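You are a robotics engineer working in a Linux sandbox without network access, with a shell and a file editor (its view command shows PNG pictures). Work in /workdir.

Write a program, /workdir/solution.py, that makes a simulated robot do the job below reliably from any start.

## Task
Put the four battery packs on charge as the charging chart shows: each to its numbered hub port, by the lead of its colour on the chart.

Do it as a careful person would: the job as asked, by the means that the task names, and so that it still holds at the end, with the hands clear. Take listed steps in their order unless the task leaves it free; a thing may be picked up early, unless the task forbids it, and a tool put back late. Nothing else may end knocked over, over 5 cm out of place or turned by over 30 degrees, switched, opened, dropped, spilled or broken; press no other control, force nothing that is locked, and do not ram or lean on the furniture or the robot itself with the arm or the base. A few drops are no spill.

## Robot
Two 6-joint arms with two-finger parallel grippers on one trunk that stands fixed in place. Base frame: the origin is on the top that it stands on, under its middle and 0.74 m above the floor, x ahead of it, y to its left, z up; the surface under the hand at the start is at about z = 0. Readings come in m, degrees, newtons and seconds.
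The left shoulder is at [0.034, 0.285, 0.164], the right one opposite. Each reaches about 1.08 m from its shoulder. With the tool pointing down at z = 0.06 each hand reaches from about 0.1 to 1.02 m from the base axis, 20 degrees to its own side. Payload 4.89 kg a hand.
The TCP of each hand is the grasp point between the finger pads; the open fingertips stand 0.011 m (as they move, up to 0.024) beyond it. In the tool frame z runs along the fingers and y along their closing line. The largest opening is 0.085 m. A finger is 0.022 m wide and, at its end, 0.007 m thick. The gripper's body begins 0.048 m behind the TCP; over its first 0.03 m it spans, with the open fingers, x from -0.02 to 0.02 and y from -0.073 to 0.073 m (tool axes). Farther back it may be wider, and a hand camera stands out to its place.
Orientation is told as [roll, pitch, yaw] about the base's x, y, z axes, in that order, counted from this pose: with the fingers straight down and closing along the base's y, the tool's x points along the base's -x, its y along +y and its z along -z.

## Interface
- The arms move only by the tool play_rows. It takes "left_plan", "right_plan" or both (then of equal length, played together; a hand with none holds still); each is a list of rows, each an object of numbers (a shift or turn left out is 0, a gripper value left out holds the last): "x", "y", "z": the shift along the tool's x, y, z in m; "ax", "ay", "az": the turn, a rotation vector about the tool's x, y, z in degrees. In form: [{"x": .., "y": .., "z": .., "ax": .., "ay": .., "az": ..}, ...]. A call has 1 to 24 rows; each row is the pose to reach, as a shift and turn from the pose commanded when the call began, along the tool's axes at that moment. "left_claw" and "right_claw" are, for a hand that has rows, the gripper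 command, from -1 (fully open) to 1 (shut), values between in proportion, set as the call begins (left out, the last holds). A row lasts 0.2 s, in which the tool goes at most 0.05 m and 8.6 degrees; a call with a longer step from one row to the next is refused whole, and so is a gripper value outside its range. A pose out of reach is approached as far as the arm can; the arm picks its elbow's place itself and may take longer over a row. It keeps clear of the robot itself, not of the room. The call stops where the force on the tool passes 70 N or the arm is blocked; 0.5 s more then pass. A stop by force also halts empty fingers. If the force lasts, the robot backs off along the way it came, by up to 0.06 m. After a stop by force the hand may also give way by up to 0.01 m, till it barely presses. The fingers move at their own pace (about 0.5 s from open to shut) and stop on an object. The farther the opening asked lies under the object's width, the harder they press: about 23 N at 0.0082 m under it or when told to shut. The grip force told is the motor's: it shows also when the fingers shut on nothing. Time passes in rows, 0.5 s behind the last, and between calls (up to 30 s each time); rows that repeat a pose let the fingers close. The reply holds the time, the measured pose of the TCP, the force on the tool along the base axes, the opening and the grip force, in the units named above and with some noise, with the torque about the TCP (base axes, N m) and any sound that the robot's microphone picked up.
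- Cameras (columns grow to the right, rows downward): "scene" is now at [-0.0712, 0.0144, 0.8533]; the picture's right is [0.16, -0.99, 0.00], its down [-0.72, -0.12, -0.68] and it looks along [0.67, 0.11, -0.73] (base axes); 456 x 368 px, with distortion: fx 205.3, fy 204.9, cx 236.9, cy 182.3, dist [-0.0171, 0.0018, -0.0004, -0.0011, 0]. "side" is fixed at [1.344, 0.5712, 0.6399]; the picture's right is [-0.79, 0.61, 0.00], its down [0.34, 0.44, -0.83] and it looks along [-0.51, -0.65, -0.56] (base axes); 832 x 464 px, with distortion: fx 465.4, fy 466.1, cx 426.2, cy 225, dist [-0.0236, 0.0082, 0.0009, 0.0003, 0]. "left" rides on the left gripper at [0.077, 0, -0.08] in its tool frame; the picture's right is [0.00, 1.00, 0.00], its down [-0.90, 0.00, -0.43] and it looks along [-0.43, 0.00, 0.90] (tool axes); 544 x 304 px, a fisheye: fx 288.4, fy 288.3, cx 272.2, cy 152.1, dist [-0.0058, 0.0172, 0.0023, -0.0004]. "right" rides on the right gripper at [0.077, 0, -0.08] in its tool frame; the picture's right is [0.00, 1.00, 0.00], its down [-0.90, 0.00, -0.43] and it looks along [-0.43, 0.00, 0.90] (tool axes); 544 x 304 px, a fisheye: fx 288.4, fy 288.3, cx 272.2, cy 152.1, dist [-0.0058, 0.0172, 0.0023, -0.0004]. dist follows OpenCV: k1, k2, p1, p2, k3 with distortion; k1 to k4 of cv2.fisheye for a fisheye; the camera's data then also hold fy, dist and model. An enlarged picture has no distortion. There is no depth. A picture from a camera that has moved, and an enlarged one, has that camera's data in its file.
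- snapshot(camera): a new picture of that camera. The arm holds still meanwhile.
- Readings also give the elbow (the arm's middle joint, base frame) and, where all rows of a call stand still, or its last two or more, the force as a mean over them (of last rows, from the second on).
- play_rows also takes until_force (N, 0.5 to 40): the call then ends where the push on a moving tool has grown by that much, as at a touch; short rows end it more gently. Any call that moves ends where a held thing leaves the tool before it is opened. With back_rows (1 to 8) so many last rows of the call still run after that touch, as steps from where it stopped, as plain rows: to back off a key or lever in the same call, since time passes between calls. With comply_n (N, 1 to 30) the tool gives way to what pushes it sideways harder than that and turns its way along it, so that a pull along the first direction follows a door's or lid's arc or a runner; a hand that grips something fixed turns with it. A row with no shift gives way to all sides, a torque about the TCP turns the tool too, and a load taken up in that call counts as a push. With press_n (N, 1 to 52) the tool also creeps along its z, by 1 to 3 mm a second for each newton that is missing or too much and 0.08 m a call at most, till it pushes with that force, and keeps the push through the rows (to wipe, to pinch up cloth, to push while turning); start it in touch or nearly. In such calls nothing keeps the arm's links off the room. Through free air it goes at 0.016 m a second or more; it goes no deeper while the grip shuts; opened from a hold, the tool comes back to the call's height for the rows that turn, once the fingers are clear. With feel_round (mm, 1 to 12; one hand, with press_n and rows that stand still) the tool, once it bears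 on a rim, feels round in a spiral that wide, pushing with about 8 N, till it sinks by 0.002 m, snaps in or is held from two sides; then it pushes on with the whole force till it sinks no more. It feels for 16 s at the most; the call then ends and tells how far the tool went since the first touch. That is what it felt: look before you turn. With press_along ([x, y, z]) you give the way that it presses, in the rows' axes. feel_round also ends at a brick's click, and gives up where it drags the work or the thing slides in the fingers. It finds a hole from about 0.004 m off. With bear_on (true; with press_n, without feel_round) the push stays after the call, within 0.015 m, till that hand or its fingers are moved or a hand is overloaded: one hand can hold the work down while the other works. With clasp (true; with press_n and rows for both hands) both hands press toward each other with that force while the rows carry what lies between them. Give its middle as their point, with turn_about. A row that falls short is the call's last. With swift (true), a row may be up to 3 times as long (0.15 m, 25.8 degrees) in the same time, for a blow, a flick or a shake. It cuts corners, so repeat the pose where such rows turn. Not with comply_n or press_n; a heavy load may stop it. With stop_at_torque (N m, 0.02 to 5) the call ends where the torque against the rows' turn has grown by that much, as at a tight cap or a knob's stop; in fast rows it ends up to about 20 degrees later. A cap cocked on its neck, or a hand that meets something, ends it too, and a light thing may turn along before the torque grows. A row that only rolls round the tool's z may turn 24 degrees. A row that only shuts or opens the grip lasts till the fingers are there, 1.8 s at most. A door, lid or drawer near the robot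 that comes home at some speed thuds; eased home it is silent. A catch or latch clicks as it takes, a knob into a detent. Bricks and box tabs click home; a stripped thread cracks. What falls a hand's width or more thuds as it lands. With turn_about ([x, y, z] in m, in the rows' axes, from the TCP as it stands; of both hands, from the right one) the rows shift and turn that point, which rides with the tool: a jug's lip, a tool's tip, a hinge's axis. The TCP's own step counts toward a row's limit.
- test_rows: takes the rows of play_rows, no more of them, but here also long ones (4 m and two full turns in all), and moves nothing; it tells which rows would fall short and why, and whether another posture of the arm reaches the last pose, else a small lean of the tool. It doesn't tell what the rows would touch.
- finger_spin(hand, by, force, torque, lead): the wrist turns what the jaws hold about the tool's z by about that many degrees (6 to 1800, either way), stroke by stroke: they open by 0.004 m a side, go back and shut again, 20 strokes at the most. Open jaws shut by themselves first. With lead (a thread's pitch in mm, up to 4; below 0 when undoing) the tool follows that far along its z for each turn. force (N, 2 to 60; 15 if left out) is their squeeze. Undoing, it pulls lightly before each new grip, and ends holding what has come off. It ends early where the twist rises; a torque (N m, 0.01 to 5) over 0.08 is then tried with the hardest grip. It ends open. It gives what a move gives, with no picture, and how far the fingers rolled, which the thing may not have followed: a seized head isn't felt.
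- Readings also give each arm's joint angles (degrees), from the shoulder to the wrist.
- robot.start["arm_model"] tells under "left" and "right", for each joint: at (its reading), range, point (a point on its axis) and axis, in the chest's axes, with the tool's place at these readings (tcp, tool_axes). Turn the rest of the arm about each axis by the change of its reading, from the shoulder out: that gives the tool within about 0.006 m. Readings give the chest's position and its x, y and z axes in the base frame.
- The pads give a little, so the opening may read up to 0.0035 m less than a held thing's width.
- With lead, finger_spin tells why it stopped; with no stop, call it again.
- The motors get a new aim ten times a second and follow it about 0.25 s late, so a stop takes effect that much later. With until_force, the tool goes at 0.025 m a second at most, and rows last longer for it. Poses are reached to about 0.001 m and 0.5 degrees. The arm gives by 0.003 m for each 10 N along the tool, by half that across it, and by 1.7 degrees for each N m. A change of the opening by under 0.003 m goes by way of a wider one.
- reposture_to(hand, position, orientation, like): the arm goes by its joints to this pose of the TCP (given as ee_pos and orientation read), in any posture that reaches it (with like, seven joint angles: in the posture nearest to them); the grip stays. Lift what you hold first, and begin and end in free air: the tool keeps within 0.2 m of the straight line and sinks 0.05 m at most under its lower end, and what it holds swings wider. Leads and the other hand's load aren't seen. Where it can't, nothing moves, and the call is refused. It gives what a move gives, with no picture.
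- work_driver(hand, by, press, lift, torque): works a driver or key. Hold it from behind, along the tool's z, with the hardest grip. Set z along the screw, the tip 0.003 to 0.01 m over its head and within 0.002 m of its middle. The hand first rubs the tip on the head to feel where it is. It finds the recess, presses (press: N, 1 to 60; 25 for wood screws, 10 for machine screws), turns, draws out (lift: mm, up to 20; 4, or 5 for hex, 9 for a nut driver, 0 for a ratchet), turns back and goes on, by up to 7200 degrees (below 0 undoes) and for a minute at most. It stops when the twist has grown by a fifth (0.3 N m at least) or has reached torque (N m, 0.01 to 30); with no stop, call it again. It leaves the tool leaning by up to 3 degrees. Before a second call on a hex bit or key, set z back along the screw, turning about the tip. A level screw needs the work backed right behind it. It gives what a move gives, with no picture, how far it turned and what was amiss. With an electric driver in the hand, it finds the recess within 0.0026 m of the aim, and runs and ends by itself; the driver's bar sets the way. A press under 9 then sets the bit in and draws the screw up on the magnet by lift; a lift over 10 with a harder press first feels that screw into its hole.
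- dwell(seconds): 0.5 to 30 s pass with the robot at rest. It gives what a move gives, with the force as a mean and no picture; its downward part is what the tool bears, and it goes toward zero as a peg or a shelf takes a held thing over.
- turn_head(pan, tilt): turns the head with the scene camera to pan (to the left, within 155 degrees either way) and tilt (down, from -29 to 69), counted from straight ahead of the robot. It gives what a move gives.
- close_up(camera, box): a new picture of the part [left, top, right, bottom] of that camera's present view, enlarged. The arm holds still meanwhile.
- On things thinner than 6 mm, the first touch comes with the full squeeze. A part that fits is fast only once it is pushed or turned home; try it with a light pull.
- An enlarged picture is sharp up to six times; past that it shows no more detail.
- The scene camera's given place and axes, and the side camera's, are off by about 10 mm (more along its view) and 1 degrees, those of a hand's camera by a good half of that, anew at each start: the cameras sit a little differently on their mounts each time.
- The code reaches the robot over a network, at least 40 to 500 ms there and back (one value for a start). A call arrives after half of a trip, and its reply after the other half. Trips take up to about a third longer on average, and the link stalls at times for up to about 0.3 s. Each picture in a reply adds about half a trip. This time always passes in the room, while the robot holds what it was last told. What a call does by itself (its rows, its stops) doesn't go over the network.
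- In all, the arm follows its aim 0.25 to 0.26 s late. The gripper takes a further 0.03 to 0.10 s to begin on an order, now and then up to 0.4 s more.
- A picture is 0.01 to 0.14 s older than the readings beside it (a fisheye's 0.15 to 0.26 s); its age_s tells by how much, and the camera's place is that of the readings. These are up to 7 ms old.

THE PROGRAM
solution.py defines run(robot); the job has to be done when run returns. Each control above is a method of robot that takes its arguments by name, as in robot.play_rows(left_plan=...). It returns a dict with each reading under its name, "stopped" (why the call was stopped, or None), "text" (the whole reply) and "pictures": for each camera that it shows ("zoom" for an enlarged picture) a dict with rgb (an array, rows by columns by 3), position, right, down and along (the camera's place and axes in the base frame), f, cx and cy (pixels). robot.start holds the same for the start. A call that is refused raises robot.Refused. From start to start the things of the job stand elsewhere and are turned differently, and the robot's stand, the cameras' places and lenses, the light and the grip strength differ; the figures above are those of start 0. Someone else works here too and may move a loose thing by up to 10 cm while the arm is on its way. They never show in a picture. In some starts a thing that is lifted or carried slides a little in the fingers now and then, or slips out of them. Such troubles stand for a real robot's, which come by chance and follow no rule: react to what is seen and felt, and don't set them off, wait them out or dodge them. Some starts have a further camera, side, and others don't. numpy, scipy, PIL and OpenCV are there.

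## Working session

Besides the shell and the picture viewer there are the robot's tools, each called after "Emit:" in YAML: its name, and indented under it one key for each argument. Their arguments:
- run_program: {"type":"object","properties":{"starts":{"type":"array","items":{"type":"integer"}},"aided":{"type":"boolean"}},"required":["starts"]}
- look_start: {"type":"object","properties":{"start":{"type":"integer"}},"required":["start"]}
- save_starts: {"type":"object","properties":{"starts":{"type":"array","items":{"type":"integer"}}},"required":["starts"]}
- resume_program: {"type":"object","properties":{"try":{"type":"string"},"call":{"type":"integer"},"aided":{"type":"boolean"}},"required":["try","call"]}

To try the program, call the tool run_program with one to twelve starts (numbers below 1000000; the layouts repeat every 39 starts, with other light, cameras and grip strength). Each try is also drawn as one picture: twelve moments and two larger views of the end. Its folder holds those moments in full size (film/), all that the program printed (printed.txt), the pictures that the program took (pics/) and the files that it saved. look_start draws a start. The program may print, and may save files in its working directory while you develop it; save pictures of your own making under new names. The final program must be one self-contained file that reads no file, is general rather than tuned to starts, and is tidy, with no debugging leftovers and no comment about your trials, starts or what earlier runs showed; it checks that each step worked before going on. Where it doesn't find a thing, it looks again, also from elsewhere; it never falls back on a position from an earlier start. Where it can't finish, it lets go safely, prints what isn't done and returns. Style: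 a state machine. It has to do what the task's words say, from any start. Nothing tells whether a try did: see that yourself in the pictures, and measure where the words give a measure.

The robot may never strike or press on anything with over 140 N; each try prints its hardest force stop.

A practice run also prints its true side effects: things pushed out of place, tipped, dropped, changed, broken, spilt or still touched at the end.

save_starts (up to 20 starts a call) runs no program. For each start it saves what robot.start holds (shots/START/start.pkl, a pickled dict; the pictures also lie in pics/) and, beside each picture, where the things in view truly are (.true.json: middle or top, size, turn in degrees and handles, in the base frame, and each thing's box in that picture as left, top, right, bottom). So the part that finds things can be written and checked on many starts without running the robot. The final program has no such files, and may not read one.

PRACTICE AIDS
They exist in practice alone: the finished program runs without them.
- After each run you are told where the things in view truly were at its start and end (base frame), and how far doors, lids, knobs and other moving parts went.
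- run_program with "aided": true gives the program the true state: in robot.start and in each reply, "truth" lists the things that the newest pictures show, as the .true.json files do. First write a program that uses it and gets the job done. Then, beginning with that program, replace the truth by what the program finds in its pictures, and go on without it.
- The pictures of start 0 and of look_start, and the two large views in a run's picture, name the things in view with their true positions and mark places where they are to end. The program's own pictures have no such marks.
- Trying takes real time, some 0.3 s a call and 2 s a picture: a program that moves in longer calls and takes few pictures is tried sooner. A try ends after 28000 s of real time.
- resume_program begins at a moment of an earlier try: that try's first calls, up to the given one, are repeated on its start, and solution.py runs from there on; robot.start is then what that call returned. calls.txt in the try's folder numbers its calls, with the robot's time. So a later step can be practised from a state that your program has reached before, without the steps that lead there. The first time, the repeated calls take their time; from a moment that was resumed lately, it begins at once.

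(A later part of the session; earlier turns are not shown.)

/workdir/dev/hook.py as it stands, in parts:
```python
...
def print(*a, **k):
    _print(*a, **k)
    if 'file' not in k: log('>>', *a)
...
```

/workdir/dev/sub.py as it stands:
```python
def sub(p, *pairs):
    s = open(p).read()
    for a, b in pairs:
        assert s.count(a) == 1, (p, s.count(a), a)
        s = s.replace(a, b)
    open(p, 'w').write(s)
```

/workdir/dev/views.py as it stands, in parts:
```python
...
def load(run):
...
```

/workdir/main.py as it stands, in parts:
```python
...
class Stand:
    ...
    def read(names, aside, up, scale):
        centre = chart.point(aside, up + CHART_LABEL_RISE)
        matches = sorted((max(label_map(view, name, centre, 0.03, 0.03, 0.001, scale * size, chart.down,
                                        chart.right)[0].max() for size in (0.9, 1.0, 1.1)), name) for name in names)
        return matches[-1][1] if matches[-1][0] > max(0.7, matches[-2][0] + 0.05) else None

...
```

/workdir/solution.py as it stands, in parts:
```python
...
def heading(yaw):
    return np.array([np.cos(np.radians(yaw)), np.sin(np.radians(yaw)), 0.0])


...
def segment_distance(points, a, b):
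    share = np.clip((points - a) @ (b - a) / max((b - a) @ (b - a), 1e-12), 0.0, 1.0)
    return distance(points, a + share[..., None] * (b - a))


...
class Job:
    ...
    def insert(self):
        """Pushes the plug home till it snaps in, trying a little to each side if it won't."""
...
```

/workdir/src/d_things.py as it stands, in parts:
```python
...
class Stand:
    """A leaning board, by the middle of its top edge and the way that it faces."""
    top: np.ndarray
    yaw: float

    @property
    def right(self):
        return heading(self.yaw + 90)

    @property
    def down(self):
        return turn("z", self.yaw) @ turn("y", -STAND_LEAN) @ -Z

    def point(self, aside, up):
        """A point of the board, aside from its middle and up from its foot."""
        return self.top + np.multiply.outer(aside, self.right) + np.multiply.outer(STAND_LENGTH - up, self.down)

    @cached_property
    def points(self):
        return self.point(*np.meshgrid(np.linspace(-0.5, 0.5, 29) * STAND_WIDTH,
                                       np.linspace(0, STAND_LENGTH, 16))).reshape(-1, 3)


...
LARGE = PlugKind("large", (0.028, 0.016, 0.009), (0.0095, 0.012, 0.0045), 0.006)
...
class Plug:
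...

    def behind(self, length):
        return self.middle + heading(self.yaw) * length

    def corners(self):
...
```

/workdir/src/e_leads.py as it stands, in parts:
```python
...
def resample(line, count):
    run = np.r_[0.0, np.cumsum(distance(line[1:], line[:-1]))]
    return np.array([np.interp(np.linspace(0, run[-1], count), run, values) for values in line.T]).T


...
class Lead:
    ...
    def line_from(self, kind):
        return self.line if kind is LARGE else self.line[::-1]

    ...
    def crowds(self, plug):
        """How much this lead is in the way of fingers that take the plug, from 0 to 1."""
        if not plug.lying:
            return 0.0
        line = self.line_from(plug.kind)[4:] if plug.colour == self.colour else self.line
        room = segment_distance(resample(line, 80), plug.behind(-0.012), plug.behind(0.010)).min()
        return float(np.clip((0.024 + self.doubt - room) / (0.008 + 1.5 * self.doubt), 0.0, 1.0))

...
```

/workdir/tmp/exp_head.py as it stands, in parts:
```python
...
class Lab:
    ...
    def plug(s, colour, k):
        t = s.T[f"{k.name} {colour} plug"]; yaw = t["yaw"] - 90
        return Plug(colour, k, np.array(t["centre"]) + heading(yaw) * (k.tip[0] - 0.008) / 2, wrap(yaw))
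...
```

```bash
cd /workdir && cat dev/hook.py; cat dev/build.sh; cat dev/sub.py; ls runs/025_start130; head -20 runs/025_start130/calls.txt | cut -c1-250
```

```text
# ======== practice only ========
import pickle, time, traceback
np.set_printoptions(precision=4, suppress=True, linewidth=200)
_LOG = open('log.txt', 'w'); _KNOWN = {}; _N = [0]; _STATE = ['']; _VIEWS = {}
def log(*a): print(*a, file=_LOG, flush=True)
_print = print
def print(*a, **k):
    _print(*a, **k)
    if 'file' not in k: log('>>', *a)
_call = Link.call
def call(self, control, **k):
    r = _call(self, control, **k); _N[0] += 1
    for t in r.get('truth', []): _KNOWN[t['name']] = t
    x = [l for l in r['text'].split('\n') if 'heard' in l or 'leant' in l or 'felt' in l or 'feel' in l]
    if x or (r.get('stopped') and 'as much as was asked' not in r['stopped']): log('      !', _N[0], control, (r.get('stopped') or '').split('; the commanded')[0].replace('the force on the tool changed by as much as was asked', 'touch'), x)
    return r
Link.call = call
_VF = open('views.pkl', 'wb')
def _save(*a): pickle.dump(a, _VF); _VF.flush()
_look = Arm.look
def look(self, *a):
    v = _look(self, *a)
    tag = '%03d_%s' % (_N[0], _STATE[0])
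    _save(tag, dict(pictures=v.pictures, tcp=v.tcp, axes=v.axes, mount=v.mount, truth={k: t for k, t in _KNOWN.items()}, extra={})); _VIEWS['last'] = tag
    return v
Arm.look = look
_push = Arm.push
def push(self, shift, force, **k):
    p = self.tcp; r = _push(self, shift, force, **k)
    log('      push', _N[0], (shift * 1000).round(1), force, 'from', p, 'went', ((self.tcp - p) * 1000).round(1), 'F', self.reading('wrist_force'), r, 'gap', self.gap)
    return r
Arm.push = push
_JOB = []
_move = Arm.move
def move(self, tcp, axes=None, **k):
    j = _JOB[0]; ax = self.axes if axes is None else axes
    if j.row and _STATE[0] not in ('make_room', 'tidy_up') and distance(tcp, self.tcp) > .03:
        c = [self.clearance(self.tcp + s * (tcp - self.tcp), axes_between(self.axes, ax, s), j.obstacles(j.leaflet)) for s in np.linspace(0, 1, 5)]
        if min(c) < .007: log('      tight', _N[0], self.tcp, tcp, np.round(np.array(c) * 1000))
    p0 = self.tcp
    try: return _move(self, tcp, axes, **k)
    except Trouble: log('      MOVE', p0, '->', tcp, 'yaw', tool_yaw(ax), 'now', self.tcp, turn_between(self.axes, ax), self.link.readings['text'][:300].replace('\n', ' ')); raise
Arm.move = lambda self, tcp, axes=None, pace=ROW_SHIFT: move(self, tcp, axes, pace=pace)
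def _nm(p): return p.colour[0] + p.kind.name[0].upper()
def _truth(plug):
    t = _KNOWN.get(str(plug))
    if not t: return ''
    yaw = t['yaw'] - 90; c = np.array(t['centre']) + heading(yaw) * (plug.kind.tip[0] - 0.008) / 2
    return 'true %s yaw %.0f tilt %s z %s' % (c, yaw, t['tilt'], t['foot_top_z'])
_fis = find_in_socket
def find_in_socket(view, seat, step):
    p = _fis(view, seat, step)
    log('      socket', _nm(seat), 'dy %.2f' % (seat.middle[1] - view.tcp[1]), p and '%s yaw %.1f m%.2f' % (((p.middle - seat.middle) * 1000)[:2].round(1), p.yaw, p.match), _truth(seat))
    return p
_up = uppermost
def uppermost(view, point, *c):
    r = _up(view, point, *c); log('      uppermost', _N[0], point, c, r); return r
def _trace(name):
    f = getattr(Job, name)
    def g(self):
        _STATE[0] = name; t0 = time.process_time()
        log('[%d t=%.0f] %s %s' % (_N[0], self.link.readings['time_s'], name, self.arm.name))
        r = f(self)
        if name == 'overview':
            log('      loose', ['%s %.3f %.3f %.0f m%.2f' % (_nm(p), *p.middle[:2], p.yaw, p.match) for l in self.leads.values() for p in l.plugs if not p.home], 'latched', sorted(c[0] + k.name[0].upper() for c, k in self.latched), 'cpu %.1f' % (time.process_time() - t0))
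            if _VIEWS: _save(_VIEWS['last'], dict(extra={c: l.line for c, l in self.leads.items()}))
        if name == 'choose':
            c = self.planner.best(self.lay, self.arm)
            log('      X', [('%s/%s%+d@%.2f,%.2f' % (x.upper[0], x.lower[0], x.side, x.along_upper, x.along_lower)) for p in self.lay.crossings for x in p])
            log('      W', self.lay.twist, 'course %.1f' % c.cost, ' '.join('%s%s%s' % (_nm(s.plug), s.arm.name[0] if s.arm else '?', '(%.1f)' % s.hardship if s.hardship > .3 else '') for s in c.steps), 'W', c.twist, '->', r.__name__, self.plug and _nm(self.plug), self.goal and not self.goal.home and self.goal.middle, 'cpu %.1f' % (time.process_time() - t0))
        if name == 'inspect_socket' and not self.plug.home: log('      RESEAT', _nm(self.plug))
        if name.startswith('inspect') and not self.plug.home:
            g_ = self.grip; log('      %s %s yaw %.1f m%.2f' % (_nm(self.plug), self.plug.middle, self.plug.yaw, self.plug.match), _truth(self.plug), '| grip back %.3f yaw %.0f tilt %d w %.3f raised %.3f draw %.3f' % ((g_.point - self.plug.middle) @ heading(self.plug.yaw), g_.yaw, g_.tilt, g_.width, g_.raised, g_.draw), 'direct' if self.goal.home else 'shift to %s' % self.goal.middle)
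        if name == 'grasp': log('      gap', self.arm.gap, self.arm.reading('finger_force'), 'offset', self.offset)
        if name in ('make_room', 'tidy_up', 'look_for_leaflet'): log('      ', self.leaflet)
        if name == 'survey': log('      ', self.hub, self.facing, self.arm.mount, {k: v[:2] for k, v in self.labels.items() if k in LETTERS})
        return r
    g.__name__ = name; setattr(Job, name, g)
for _n in 'look_for_leaflet survey read_plan hand_over assign_sockets make_room overview check_crossings choose inspect inspect_socket grasp press_home pull_out lift carry insert release lay_down recover tidy_up'.split():
    if hasattr(Job, _n): _trace(_n)
def run(robot):
    try: _JOB.append(Job(robot)); _JOB[0].run()
    except Exception: log(traceback.format_exc()); raise
    finally: import resource; log('peak MB', resource.getrusage(resource.RUSAGE_SELF).ru_maxrss // 1024, 'cpu', time.process_time())
cat src/*.py > main.py
cat main.py dev/hook.py > solution.py
def sub(p, *pairs):
    s = open(p).read()
    for a, b in pairs:
        assert s.count(a) == 1, (p, s.count(a), a)
        s = s.replace(a, b)
    open(p, 'w').write(s)
calls.txt
film
film.png
pics
printed.txt
solution.py
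1 1.2 s play_rows
2 2.5 s play_rows
3 3.4 s play_rows
4 4.8 s play_rows
5 5.9 s play_rows
6 6.8 s play_rows
7 9.6 s play_rows
8 10.7 s dwell
9 10.9 s snapshot
10 14.4 s play_rows
11 17.0 s play_rows
12 18.1 s dwell
13 18.3 s snapshot
14 27.5 s play_rows
15 28.7 s dwell
16 28.9 s snapshot
17 30.4 s play_rows
18 31.6 s dwell
19 31.7 s snapshot
20 34.8 s play_rows
```

```bash
cd /workdir && export OMP_NUM_THREADS=1 OPENBLAS_NUM_THREADS=1 && cat dev/tops.py | head -30; cat runs/025_start130/printed.txt | head -40; python dev/tops.py 025_start130 100 330 2>&1 | tail -3
```

```text
"""tops.py RUN lo hi: the overviews of a run without hook logs, rectified from its pics"""
import sys,glob,json,os,cv2,numpy as np
sys.path.insert(0,'/workdir/dev')
from views import mont
from main import grid
from PIL import Image
run=sys.argv[1]; lo,hi=map(int,sys.argv[2:4])
ns=sorted(int(os.path.basename(f).split('_')[0]) for f in glob.glob(f'/workdir/runs/{run}/pics/*_zoom.png'))
def top(n,P):
    j=json.load(open(f'/workdir/runs/{run}/pics/{n:03d}_zoom.json')); im=np.array(Image.open(f'/workdir/runs/{run}/pics/{n:03d}_zoom.png').convert('RGB'))
    d=P-j['position']; z=d@j['along']; uv=np.stack([d@j['right']/z*j['f']+j['cx'], d@j['down']/z*j['f']+j['cy']],-1).astype(np.float32)
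    return cv2.remap(im,uv,None,cv2.INTER_LINEAR)
P=grid(np.array([.885,float(os.environ.get('Y',-.04)),.0045]),.35,float(os.environ.get('W',.9)),.001)
ims=[];lab=[];s=float(os.environ.get('S',.6))
for n in ns:
    if n+1 in ns and lo<=n<=hi and n-3 not in ns:
        ims.append(cv2.resize(np.maximum(top(n,P),top(n+1,P)),None,fx=s,fy=s,interpolation=cv2.INTER_AREA)); lab.append(n)
mont(ims,int(os.environ.get('C',3)),labels=lab); print(lab)
chart: pack A by the green lead to port 2, pack B by the red lead to port 4, pack C by the yellow lead to port 3, pack D by the blue lead to port 6
grasp: the fingers do not hold the large green plug (gap 18.2 mm)
grasp: the fingers do not hold the large green plug (gap 18.4 mm)
grasp: the fingers do not hold the large green plug (gap 18.5 mm)
grasp: the fingers do not hold the large green plug (gap 18.1 mm)
grasp: the fingers do not hold the large green plug (gap 18.1 mm)
insert: the large green plug did not go in
grasp: the fingers do not hold the small green plug (gap 8.5 mm)
grasp: the fingers do not hold the small green plug (gap 8.9 mm)
grasp: the fingers do not hold the small green plug (gap 9.9 mm)
grasp: the fingers do not hold the small green plug (gap 8.9 mm)
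grasp: the fingers do not hold the small red plug (gap 0.0 mm)
not done: the large green plug is not in port 2
not done: the small green plug is not in pack A
[104, 149, 193, 236, 272, 298, 329]
```

```bash
cd /workdir && export OMP_NUM_THREADS=1 OPENBLAS_NUM_THREADS=1 && S=.75 C=2 python dev/tops.py 025_start130 100 330 2>&1 | tail -3
```

```text
[104, 149, 193, 236, 272, 298, 329]
```

View /workdir/tmp/a.png

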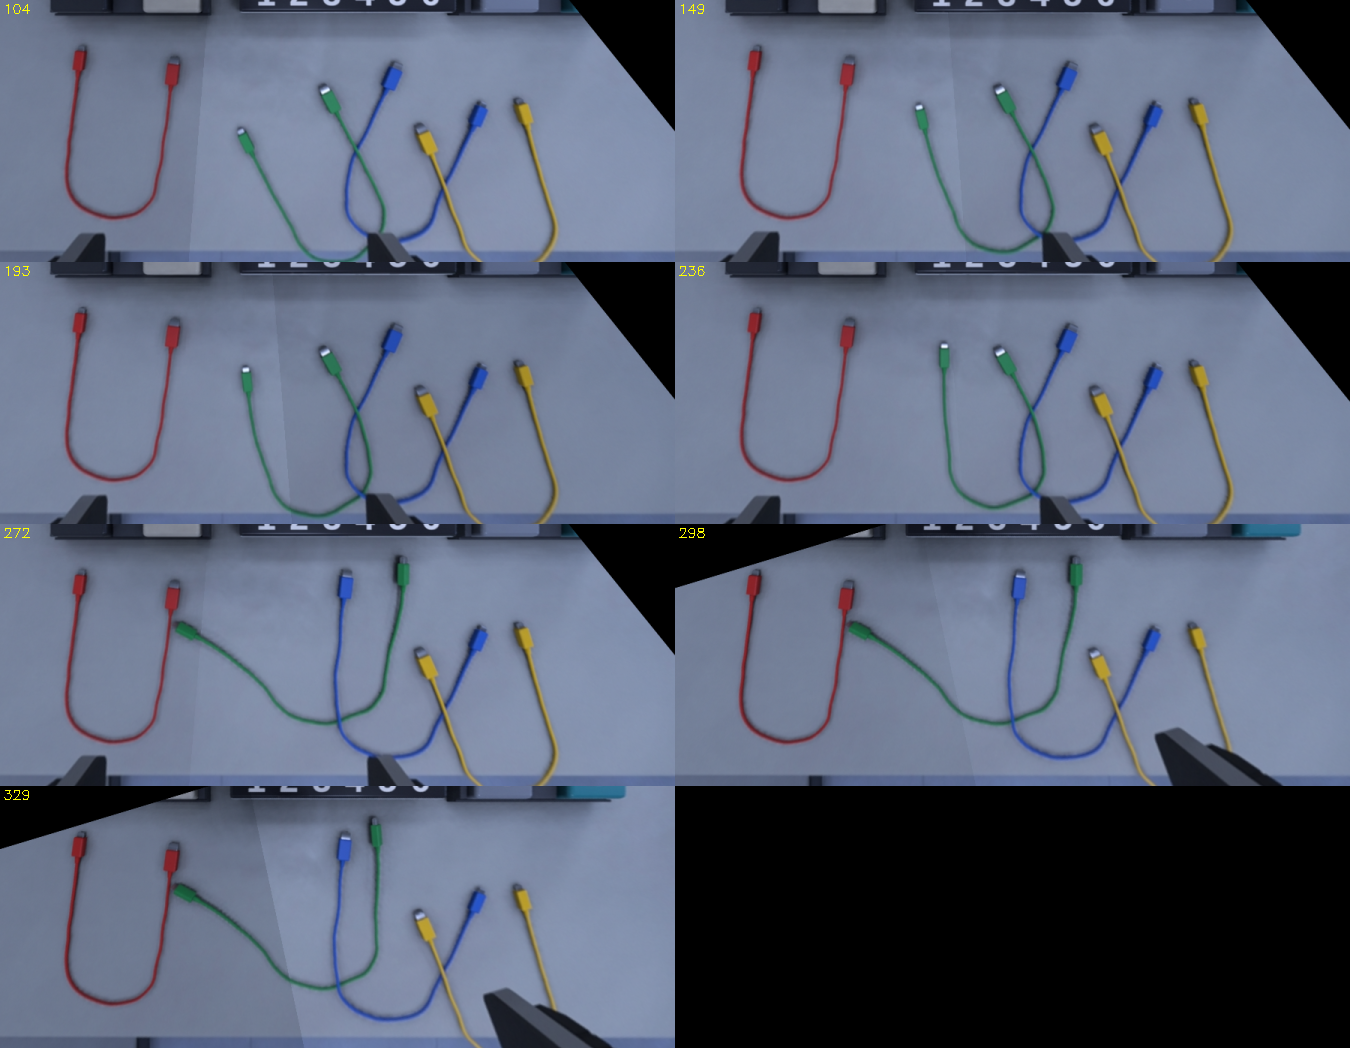

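```bash
cd /workdir && ls runs/025_start130/pics | awk -F_ '$1>=230 && $1<=300' | grep png | tr '\n' ' '; echo; python - <<'E'
import json,glob
for n in range(236,300):
    for f in glob.glob(f'/workdir/runs/025_start130/pics/{n:03d}_*.json'):
        j=json.load(open(f)); print(n,f.split('_')[-1],[round(v,3) for v in j['position']],round(j['f']))
E
sed -n 236,275p runs/025_start130/calls.txt | tr '\n' ';'; cat tmp/m130.py
```

```text
236_zoom.png 237_zoom.png 241_zoom.png 244_zoom.png 247_zoom.png 251_zoom.png 272_zoom.png 273_zoom.png 276_zoom.png 279_zoom.png 283_zoom.png 298_zoom.png 299_zoom.png 
236 zoom.json [0.73, -0.17, 0.331] 311
237 zoom.json [0.73, -0.17, 0.331] 312
241 zoom.json [0.719, -0.018, 0.265] 2029
244 zoom.json [0.721, -0.013, 0.266] 2029
247 zoom.json [0.72, 0.051, 0.265] 2029
251 zoom.json [0.763, -0.05, 0.196] 595
272 zoom.json [0.726, -0.169, 0.332] 311
273 zoom.json [0.726, -0.169, 0.332] 312
276 zoom.json [0.72, -0.035, 0.267] 2029
279 zoom.json [0.723, 0.051, 0.266] 2029
283 zoom.json [0.725, 0.045, 0.18] 495
298 zoom.json [0.728, -0.117, 0.335] 311
299 zoom.json [0.728, -0.117, 0.335] 312
236 469.0 s play_rows;237 470.2 s dwell;238 470.4 s close_up;239 470.6 s close_up;240 476.1 s play_rows;241 477.2 s dwell;242 477.4 s close_up;243 478.8 s play_rows;244 480.0 s dwell;245 480.1 s close_up;246 499.0 s play_rows;247 500.2 s dwell;248 500.4 s close_up;249 507.7 s play_rows;250 509.0 s play_rows;251 509.8 s play_rows;252 513.0 s play_rows;253 513.9 s play_rows;254 515.0 s play_rows;255 516.0 s play_rows;256 517.7 s play_rows;257 518.9 s play_rows;258 519.8 s play_rows;259 520.9 s play_rows;260 521.7 s play_rows;261 523.6 s play_rows;262 524.8 s dwell;263 524.9 s close_up;264 525.1 s close_up;265 531.6 s play_rows;266 532.8 s dwell;267 532.9 s close_up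;268 534.3 s play_rows;269 535.5 s dwell;270 535.6 s close_up;271 552.4 s play_rows;272 553.5 s dwell;273 553.7 s close_up;274 563.3 s play_rows;275 564.6 s play_rows;import sys,glob,json,cv2,numpy as np
sys.path.insert(0,'/workdir/dev')
from views import mont
from PIL import Image
run=sys.argv[1]; ns=sys.argv[2].split(',')
ims=[cv2.resize(np.array(Image.open(f'runs/{run}/pics/{int(n):03d}_zoom.png').convert('RGB')),(400,400),interpolation=cv2.INTER_AREA) for n in ns]
mont(ims,4,labels=ns)
```

```bash
cd /workdir && python tmp/m130.py 025_start130 251,283,241,244,247,276,279,272
```

```text
(no output)
```

View /workdir/tmp/a.png

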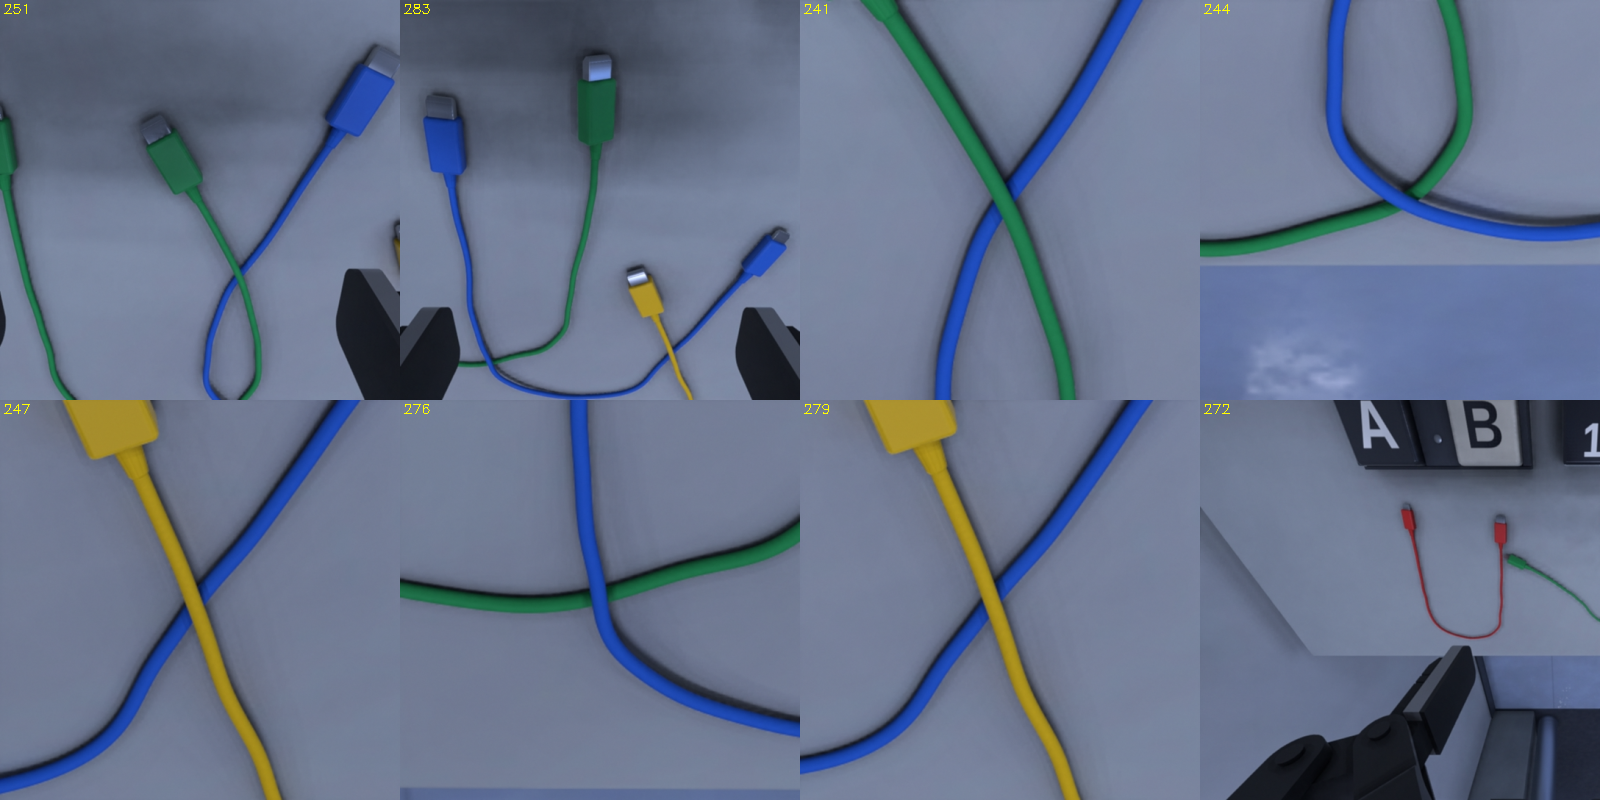

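```bash
cd /workdir && ls runs/*/log.txt | awk -F/ '{print $2}' | cut -d_ -f1 | uniq -c | tr '\n' ' '; python - <<'E'
import glob,re,numpy as np
rows=[]
for f in sorted(glob.glob('runs/0[12]*/log.txt')):
    if f.split('/')[1][:3]<'019': continue
    L=open(f).read().split('\n'); g=None
    for i,l in enumerate(L):
        m=re.search(r'grip back (\S+) yaw (\S+) tilt (\d+) w (\S+) raised (\S+)',l)
        if m: g=[float(v) for v in m.groups()]
        if re.search(r'\] lay_down',l):
            for k in L[i+1:i+4]:
                m=re.search(r'push \d+ \[(.*?)\] 3 from \[(.*?)\] went \[(.*?)\]',k)
                if m:
                    z=float(m.group(2).split()[2])+float(m.group(3).split()[2])/1000
                    t=np.radians(g[2]); touch=.0238*np.cos(t)+.011*np.sin(t)
                    rows.append((round((z-touch)*1000,1),g[2],g[3],g[4],f.split('/')[1]));break
rows.sort(); print(len(rows)); print([r[0] for r in rows]); print(*rows[-10:],sep='\n')
E
```

```text
     12 019      12 020      12 021 84
[np.float64(0.2), np.float64(0.3), np.float64(0.3), np.float64(0.4), np.float64(0.4), np.float64(0.5), np.float64(0.5), np.float64(0.5), np.float64(0.6), np.float64(0.6), np.float64(0.6), np.float64(0.7), np.float64(0.7), np.float64(0.7), np.float64(0.8), np.float64(0.8), np.float64(0.8), np.float64(0.9), np.float64(0.9), np.float64(0.9), np.float64(0.9), np.float64(1.0), np.float64(1.0), np.float64(1.0), np.float64(1.0), np.float64(1.0), np.float64(1.0), np.float64(1.0), np.float64(1.0), np.float64(1.0), np.float64(1.1), np.float64(1.1), np.float64(1.1), np.float64(1.1), np.float64(1.1), np.float64(1.1), np.float64(1.1), np.float64(1.1), np.float64(1.1), np.float64(1.1), np.float64(1.1), np.float64(1.1), np.float64(1.2), np.float64(1.2), np.float64(1.2), np.float64(1.3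), np.float64(1.4), np.float64(1.4), np.float64(1.4), np.float64(1.4), np.float64(1.4), np.float64(1.4), np.float64(1.5), np.float64(2.1), np.float64(2.3), np.float64(2.3), np.float64(3.0), np.float64(3.0), np.float64(3.0), np.float64(3.1), np.float64(3.1), np.float64(3.2), np.float64(3.4), np.float64(3.5), np.float64(3.6), np.float64(3.7), np.float64(3.7), np.float64(3.7), np.float64(4.0), np.float64(4.1), np.float64(4.3), np.float64(4.3), np.float64(4.7), np.float64(4.8), np.float64(5.9), np.float64(6.0), np.float64(6.4), np.float64(6.7), np.float64(7.2), np.float64(8.0), np.float64(8.1), np.float64(8.5), np.float64(11.5), np.float64(12.6)]
(np.float64(5.9), 28.0, 0.016, 0.001, '019_start24')
(np.float64(6.0), 10.0, 0.016, 0.001, '020_start13')
(np.float64(6.4), 28.0, 0.016, 0.001, '019_start24')
(np.float64(6.7), 0.0, 0.016, 0.001, '019_start14')
(np.float64(7.2), 0.0, 0.016, 0.004, '019_start33')
(np.float64(8.0), 0.0, 0.016, 0.001, '019_start33')
(np.float64(8.1), 0.0, 0.016, 0.001, '020_start28')
(np.float64(8.5), 0.0, 0.016, 0.001, '020_start28')
(np.float64(11.5), 28.0, 0.016, 0.001, '019_start9')
(np.float64(12.6), 10.0, 0.016, 0.004, '020_start13')
```

```bash
cd /workdir && export OMP_NUM_THREADS=1 OPENBLAS_NUM_THREADS=1 && for r in runs/02[235]_*; do n=$(grep -v '^chart\|^all packs' $r/printed.txt | wc -l); [ $n -gt 0 ] && echo "== $r" && grep -v '^chart\|^all packs' $r/printed.txt | head -5; done; S=.5 C=3 W=1.0 python dev/tops.py 025_start131 60 900 2>&1 | tail -3
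```

```text
== runs/023_start115
read_plan: the right hand fell short of its aim
survey: the right hand fell short of its aim
survey: the right hand fell short of its aim
survey: the right hand fell short of its aim
survey: the right hand fell short of its aim
== runs/025_start130
grasp: the fingers do not hold the large green plug (gap 18.2 mm)
grasp: the fingers do not hold the large green plug (gap 18.4 mm)
grasp: the fingers do not hold the large green plug (gap 18.5 mm)
grasp: the fingers do not hold the large green plug (gap 18.1 mm)
grasp: the fingers do not hold the large green plug (gap 18.1 mm)
== runs/025_start131
grasp: the fingers do not hold the large blue plug (gap 0.0 mm)
[108, 145, 181, 215, 246, 281, 314, 340, 378, 410, 440, 469, 504, 529, 557, 592, 710]
```

View /workdir/tmp/a.png

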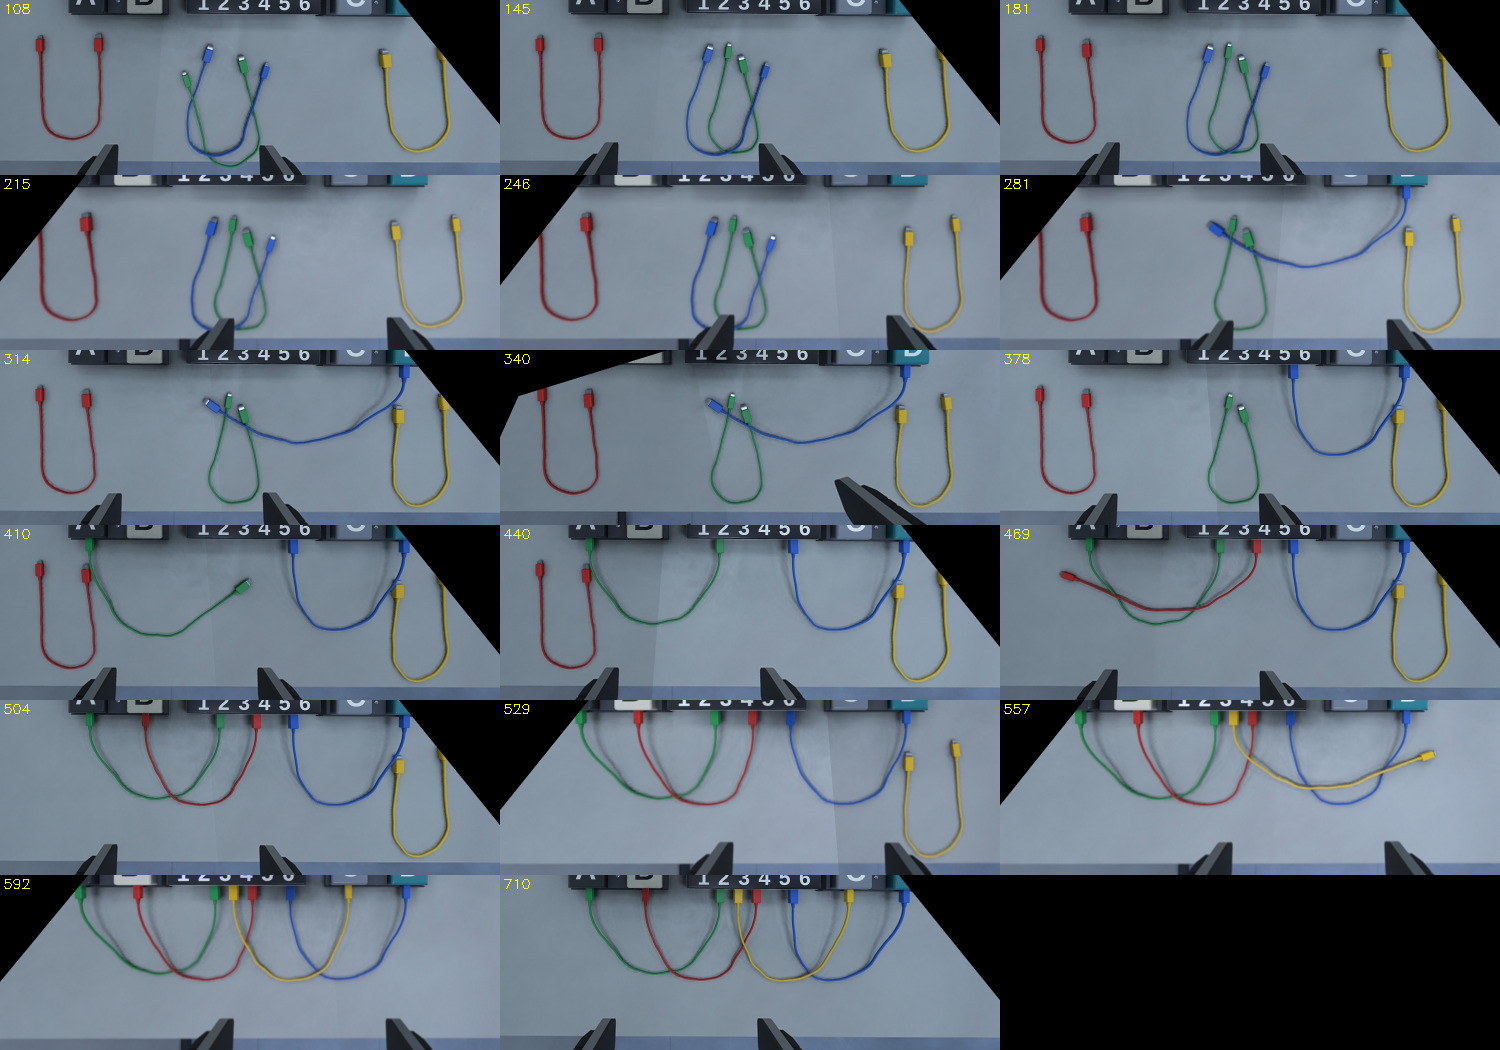

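```bash
cd /workdir && export OMP_NUM_THREADS=1 OPENBLAS_NUM_THREADS=1 && (time python tmp/t_plan.py 3,8,13,14,28,30,31,33 4) > tmp/plan_before.txt 2>&1; python - <<'E'
import sys; sys.path.insert(0,'dev')
from sub import sub
sub('src/d_things.py',('''    def behind(self, length):
        return self.middle + heading(self.yaw) * length
''','''    @property
    def nose(self):
        return self.behind(-self.kind.body[0] / 2 - self.kind.tip[0])

    def behind(self, length):
        return self.middle + heading(self.yaw) * length
'''))
sub('src/e_leads.py',('''        line = self.line_from(plug.kind)[4:] if plug.colour == self.colour else self.line
        room = segment_distance(resample(line, 80), plug.behind(-0.012), plug.behind(0.010)).min()
''','''        line = np.vstack([self.plugs[0].nose, self.line, self.plugs[1].nose])
        if plug.colour == self.colour:
            line = line[5:] if plug.kind is LARGE else line[:-5]
        room = segment_distance(resample(line, 90), plug.behind(-0.012), plug.behind(0.010)).min()
'''))
E
sh dev/build.sh; cp old/main_025.py solution.py; (time python tmp/t_plan.py 3,8,13,14,28,30,31,33 4) > tmp/plan_after.txt 2>&1; cat tmp/plan_before.txt; echo; cat tmp/plan_after.txt
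```

```text
Still running in the background as job /tmp/bash_jobs.1000/58373ef0c25b (pid 16046).
```

```bash
cd /workdir && cat tmp/plan_before.txt; echo; cat tmp/plan_after.txt; ps aux | grep t_plan | head -3
```

```text
3  W+0: gL bL gS rL(1.1) rS(1.2) | yL yS bS(2.4) W+0 21s worst 7.3
8 b/g W+1: bS> | yL yS bS(0.6) | bL(1.0) gL rL rS gS(2.3) W+0 87s worst 39.7
8 g/b W-1: bS>(0.6) rL> bL> gL gS rS | yL yS bS(1.2) | bL rL(1.2) W+0 99s worst 48.2
13 b/g b/g y/b W+0: rS> gL>(0.9) | yL> yS bL | gL gS rL rS(1.1) | bS(1.5) yL(1.2) W+0 128s worst 32.3
13 b/g b/g b/y W+0: rS> | yL>(0.6) bL yS bS | gL gS rL(0.5) rS(1.1) | yL(2.4) W+0 103s worst 28.7
13 b/g g/b y/b W-2: bL>(0.7) rS> gL gS bL rL(0.5) rS(1.1) | yL> yS bS(1.5) yL(1.2) W+0 114s worst 35.2
13 b/g g/b b/y W-2: bL>(0.7) rS> gL gS bL rL(0.5) rS(1.1) | yL>(0.5) yS bS yL(2.4) W+0 110s worst 33.3
14 b/g b/g b/g W+1: bS> bL gL rL rS gS(2.3) | yL yS bS(2.3) W+0 74s worst 30.7
14 b/g b/g g/b W-1: gS>(2.7) rL> | yL> bS(0.7) | bL gS rL gL rS(0.7) | yL yS W+0 116s worst 47.4
14 b/g g/b b/g W+3: bS>(0.7) rL> gL> gS(3.3) bL(2.0) gL | yL yS | bS> rL rS | bS(1.2) W+0 145s worst 37.8
14 b/g g/b g/b W+1: gS>(1.6) rL> | yL> bS | bL gL gS rL rS | yL yS W+0 106s worst 40.8
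28 b/g b/g W+0: bL gL gS rL rS(1.1) | bS> yL yS bS(2.3) W+0 23s worst 12.7
28 b/g g/b W-2: bL>(0.9) gL gS bL rL rS(1.1) | bS> yL yS bS(2.3) W+0 60s worst 22.0

agent    16361  0.0  0.0   4320  2684 ?        S    06:54   0:00 grep t_plan
cat: tmp/plan_after.txt: No such file or directory
```

```bash
kill -- -$(cat /tmp/bash_jobs.1000/58373ef0c25b/pid); cd /workdir && export OMP_NUM_THREADS=1 OPENBLAS_NUM_THREADS=1 && grep -c nose src/e_leads.py; python - <<'E'
import sys; sys.path.insert(0,'dev')
from sub import sub
sub('src/d_things.py',('''    def behind(self, length):
        return self.middle + heading(self.yaw) * length
''','''    @property
    def nose(self):
        return self.behind(-self.kind.body[0] / 2 - self.kind.tip[0])

    def behind(self, length):
        return self.middle + heading(self.yaw) * length
'''))
sub('src/e_leads.py',('''        line = self.line_from(plug.kind)[4:] if plug.colour == self.colour else self.line
        room = segment_distance(resample(line, 80), plug.behind(-0.012), plug.behind(0.010)).min()
''','''        line = np.vstack([self.plugs[0].nose, self.line, self.plugs[1].nose])
        if plug.colour == self.colour:
            line = line[5:] if plug.kind is LARGE else line[:-5]
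        room = segment_distance(resample(line, 90), plug.behind(-0.012), plug.behind(0.010)).min()
'''))
E
sh dev/build.sh; cp old/main_025.py solution.py; (timeout 500 python tmp/t_plan.py 13 4 > tmp/pa1.txt 2>&1 & timeout 500 python tmp/t_plan.py 14 4 > tmp/pa2.txt 2>&1; wait); cat tmp/pa1.txt tmp/pa2.txt
```

```text
0
13 b/g b/g y/b W+0: rS> gL>(0.9) | yL> yS bL | gL gS rL rS(1.1) | bS(1.5) yL(1.2) W+0 139s worst 39.1
13 b/g b/g b/y W+0: rS> | yL>(0.6) bL yS bS | gL gS rL(0.5) rS(1.1) | yL(2.4) W+0 119s worst 34.9
13 g/b b/g y/b W-2: bL>(0.8) rS> gL gS bL rL(0.5) rS(1.1) | yL> yS bS(1.5) yL(1.2) W+0 145s worst 42.1
14 b/g b/g b/g W+1: bS> bL gL rL rS gS(2.3) | yL yS bS(2.3) W+0 73s worst 33.2
14 b/g g/b b/g W-1: gS>(3.6) | yL> bS | bL gL> rL rS gS gL(1.1) | yL yS W+0 93s worst 43.5
14 b/g b/g g/b W+3: bS>(0.7) rL> gL> gS(3.3) bL(2.0) gL | yL yS | bS> rL rS | bS(1.2) W+0 199s worst 51.7
```

```bash
cd /workdir && sh dev/build.sh
```

```text
(no output)
```

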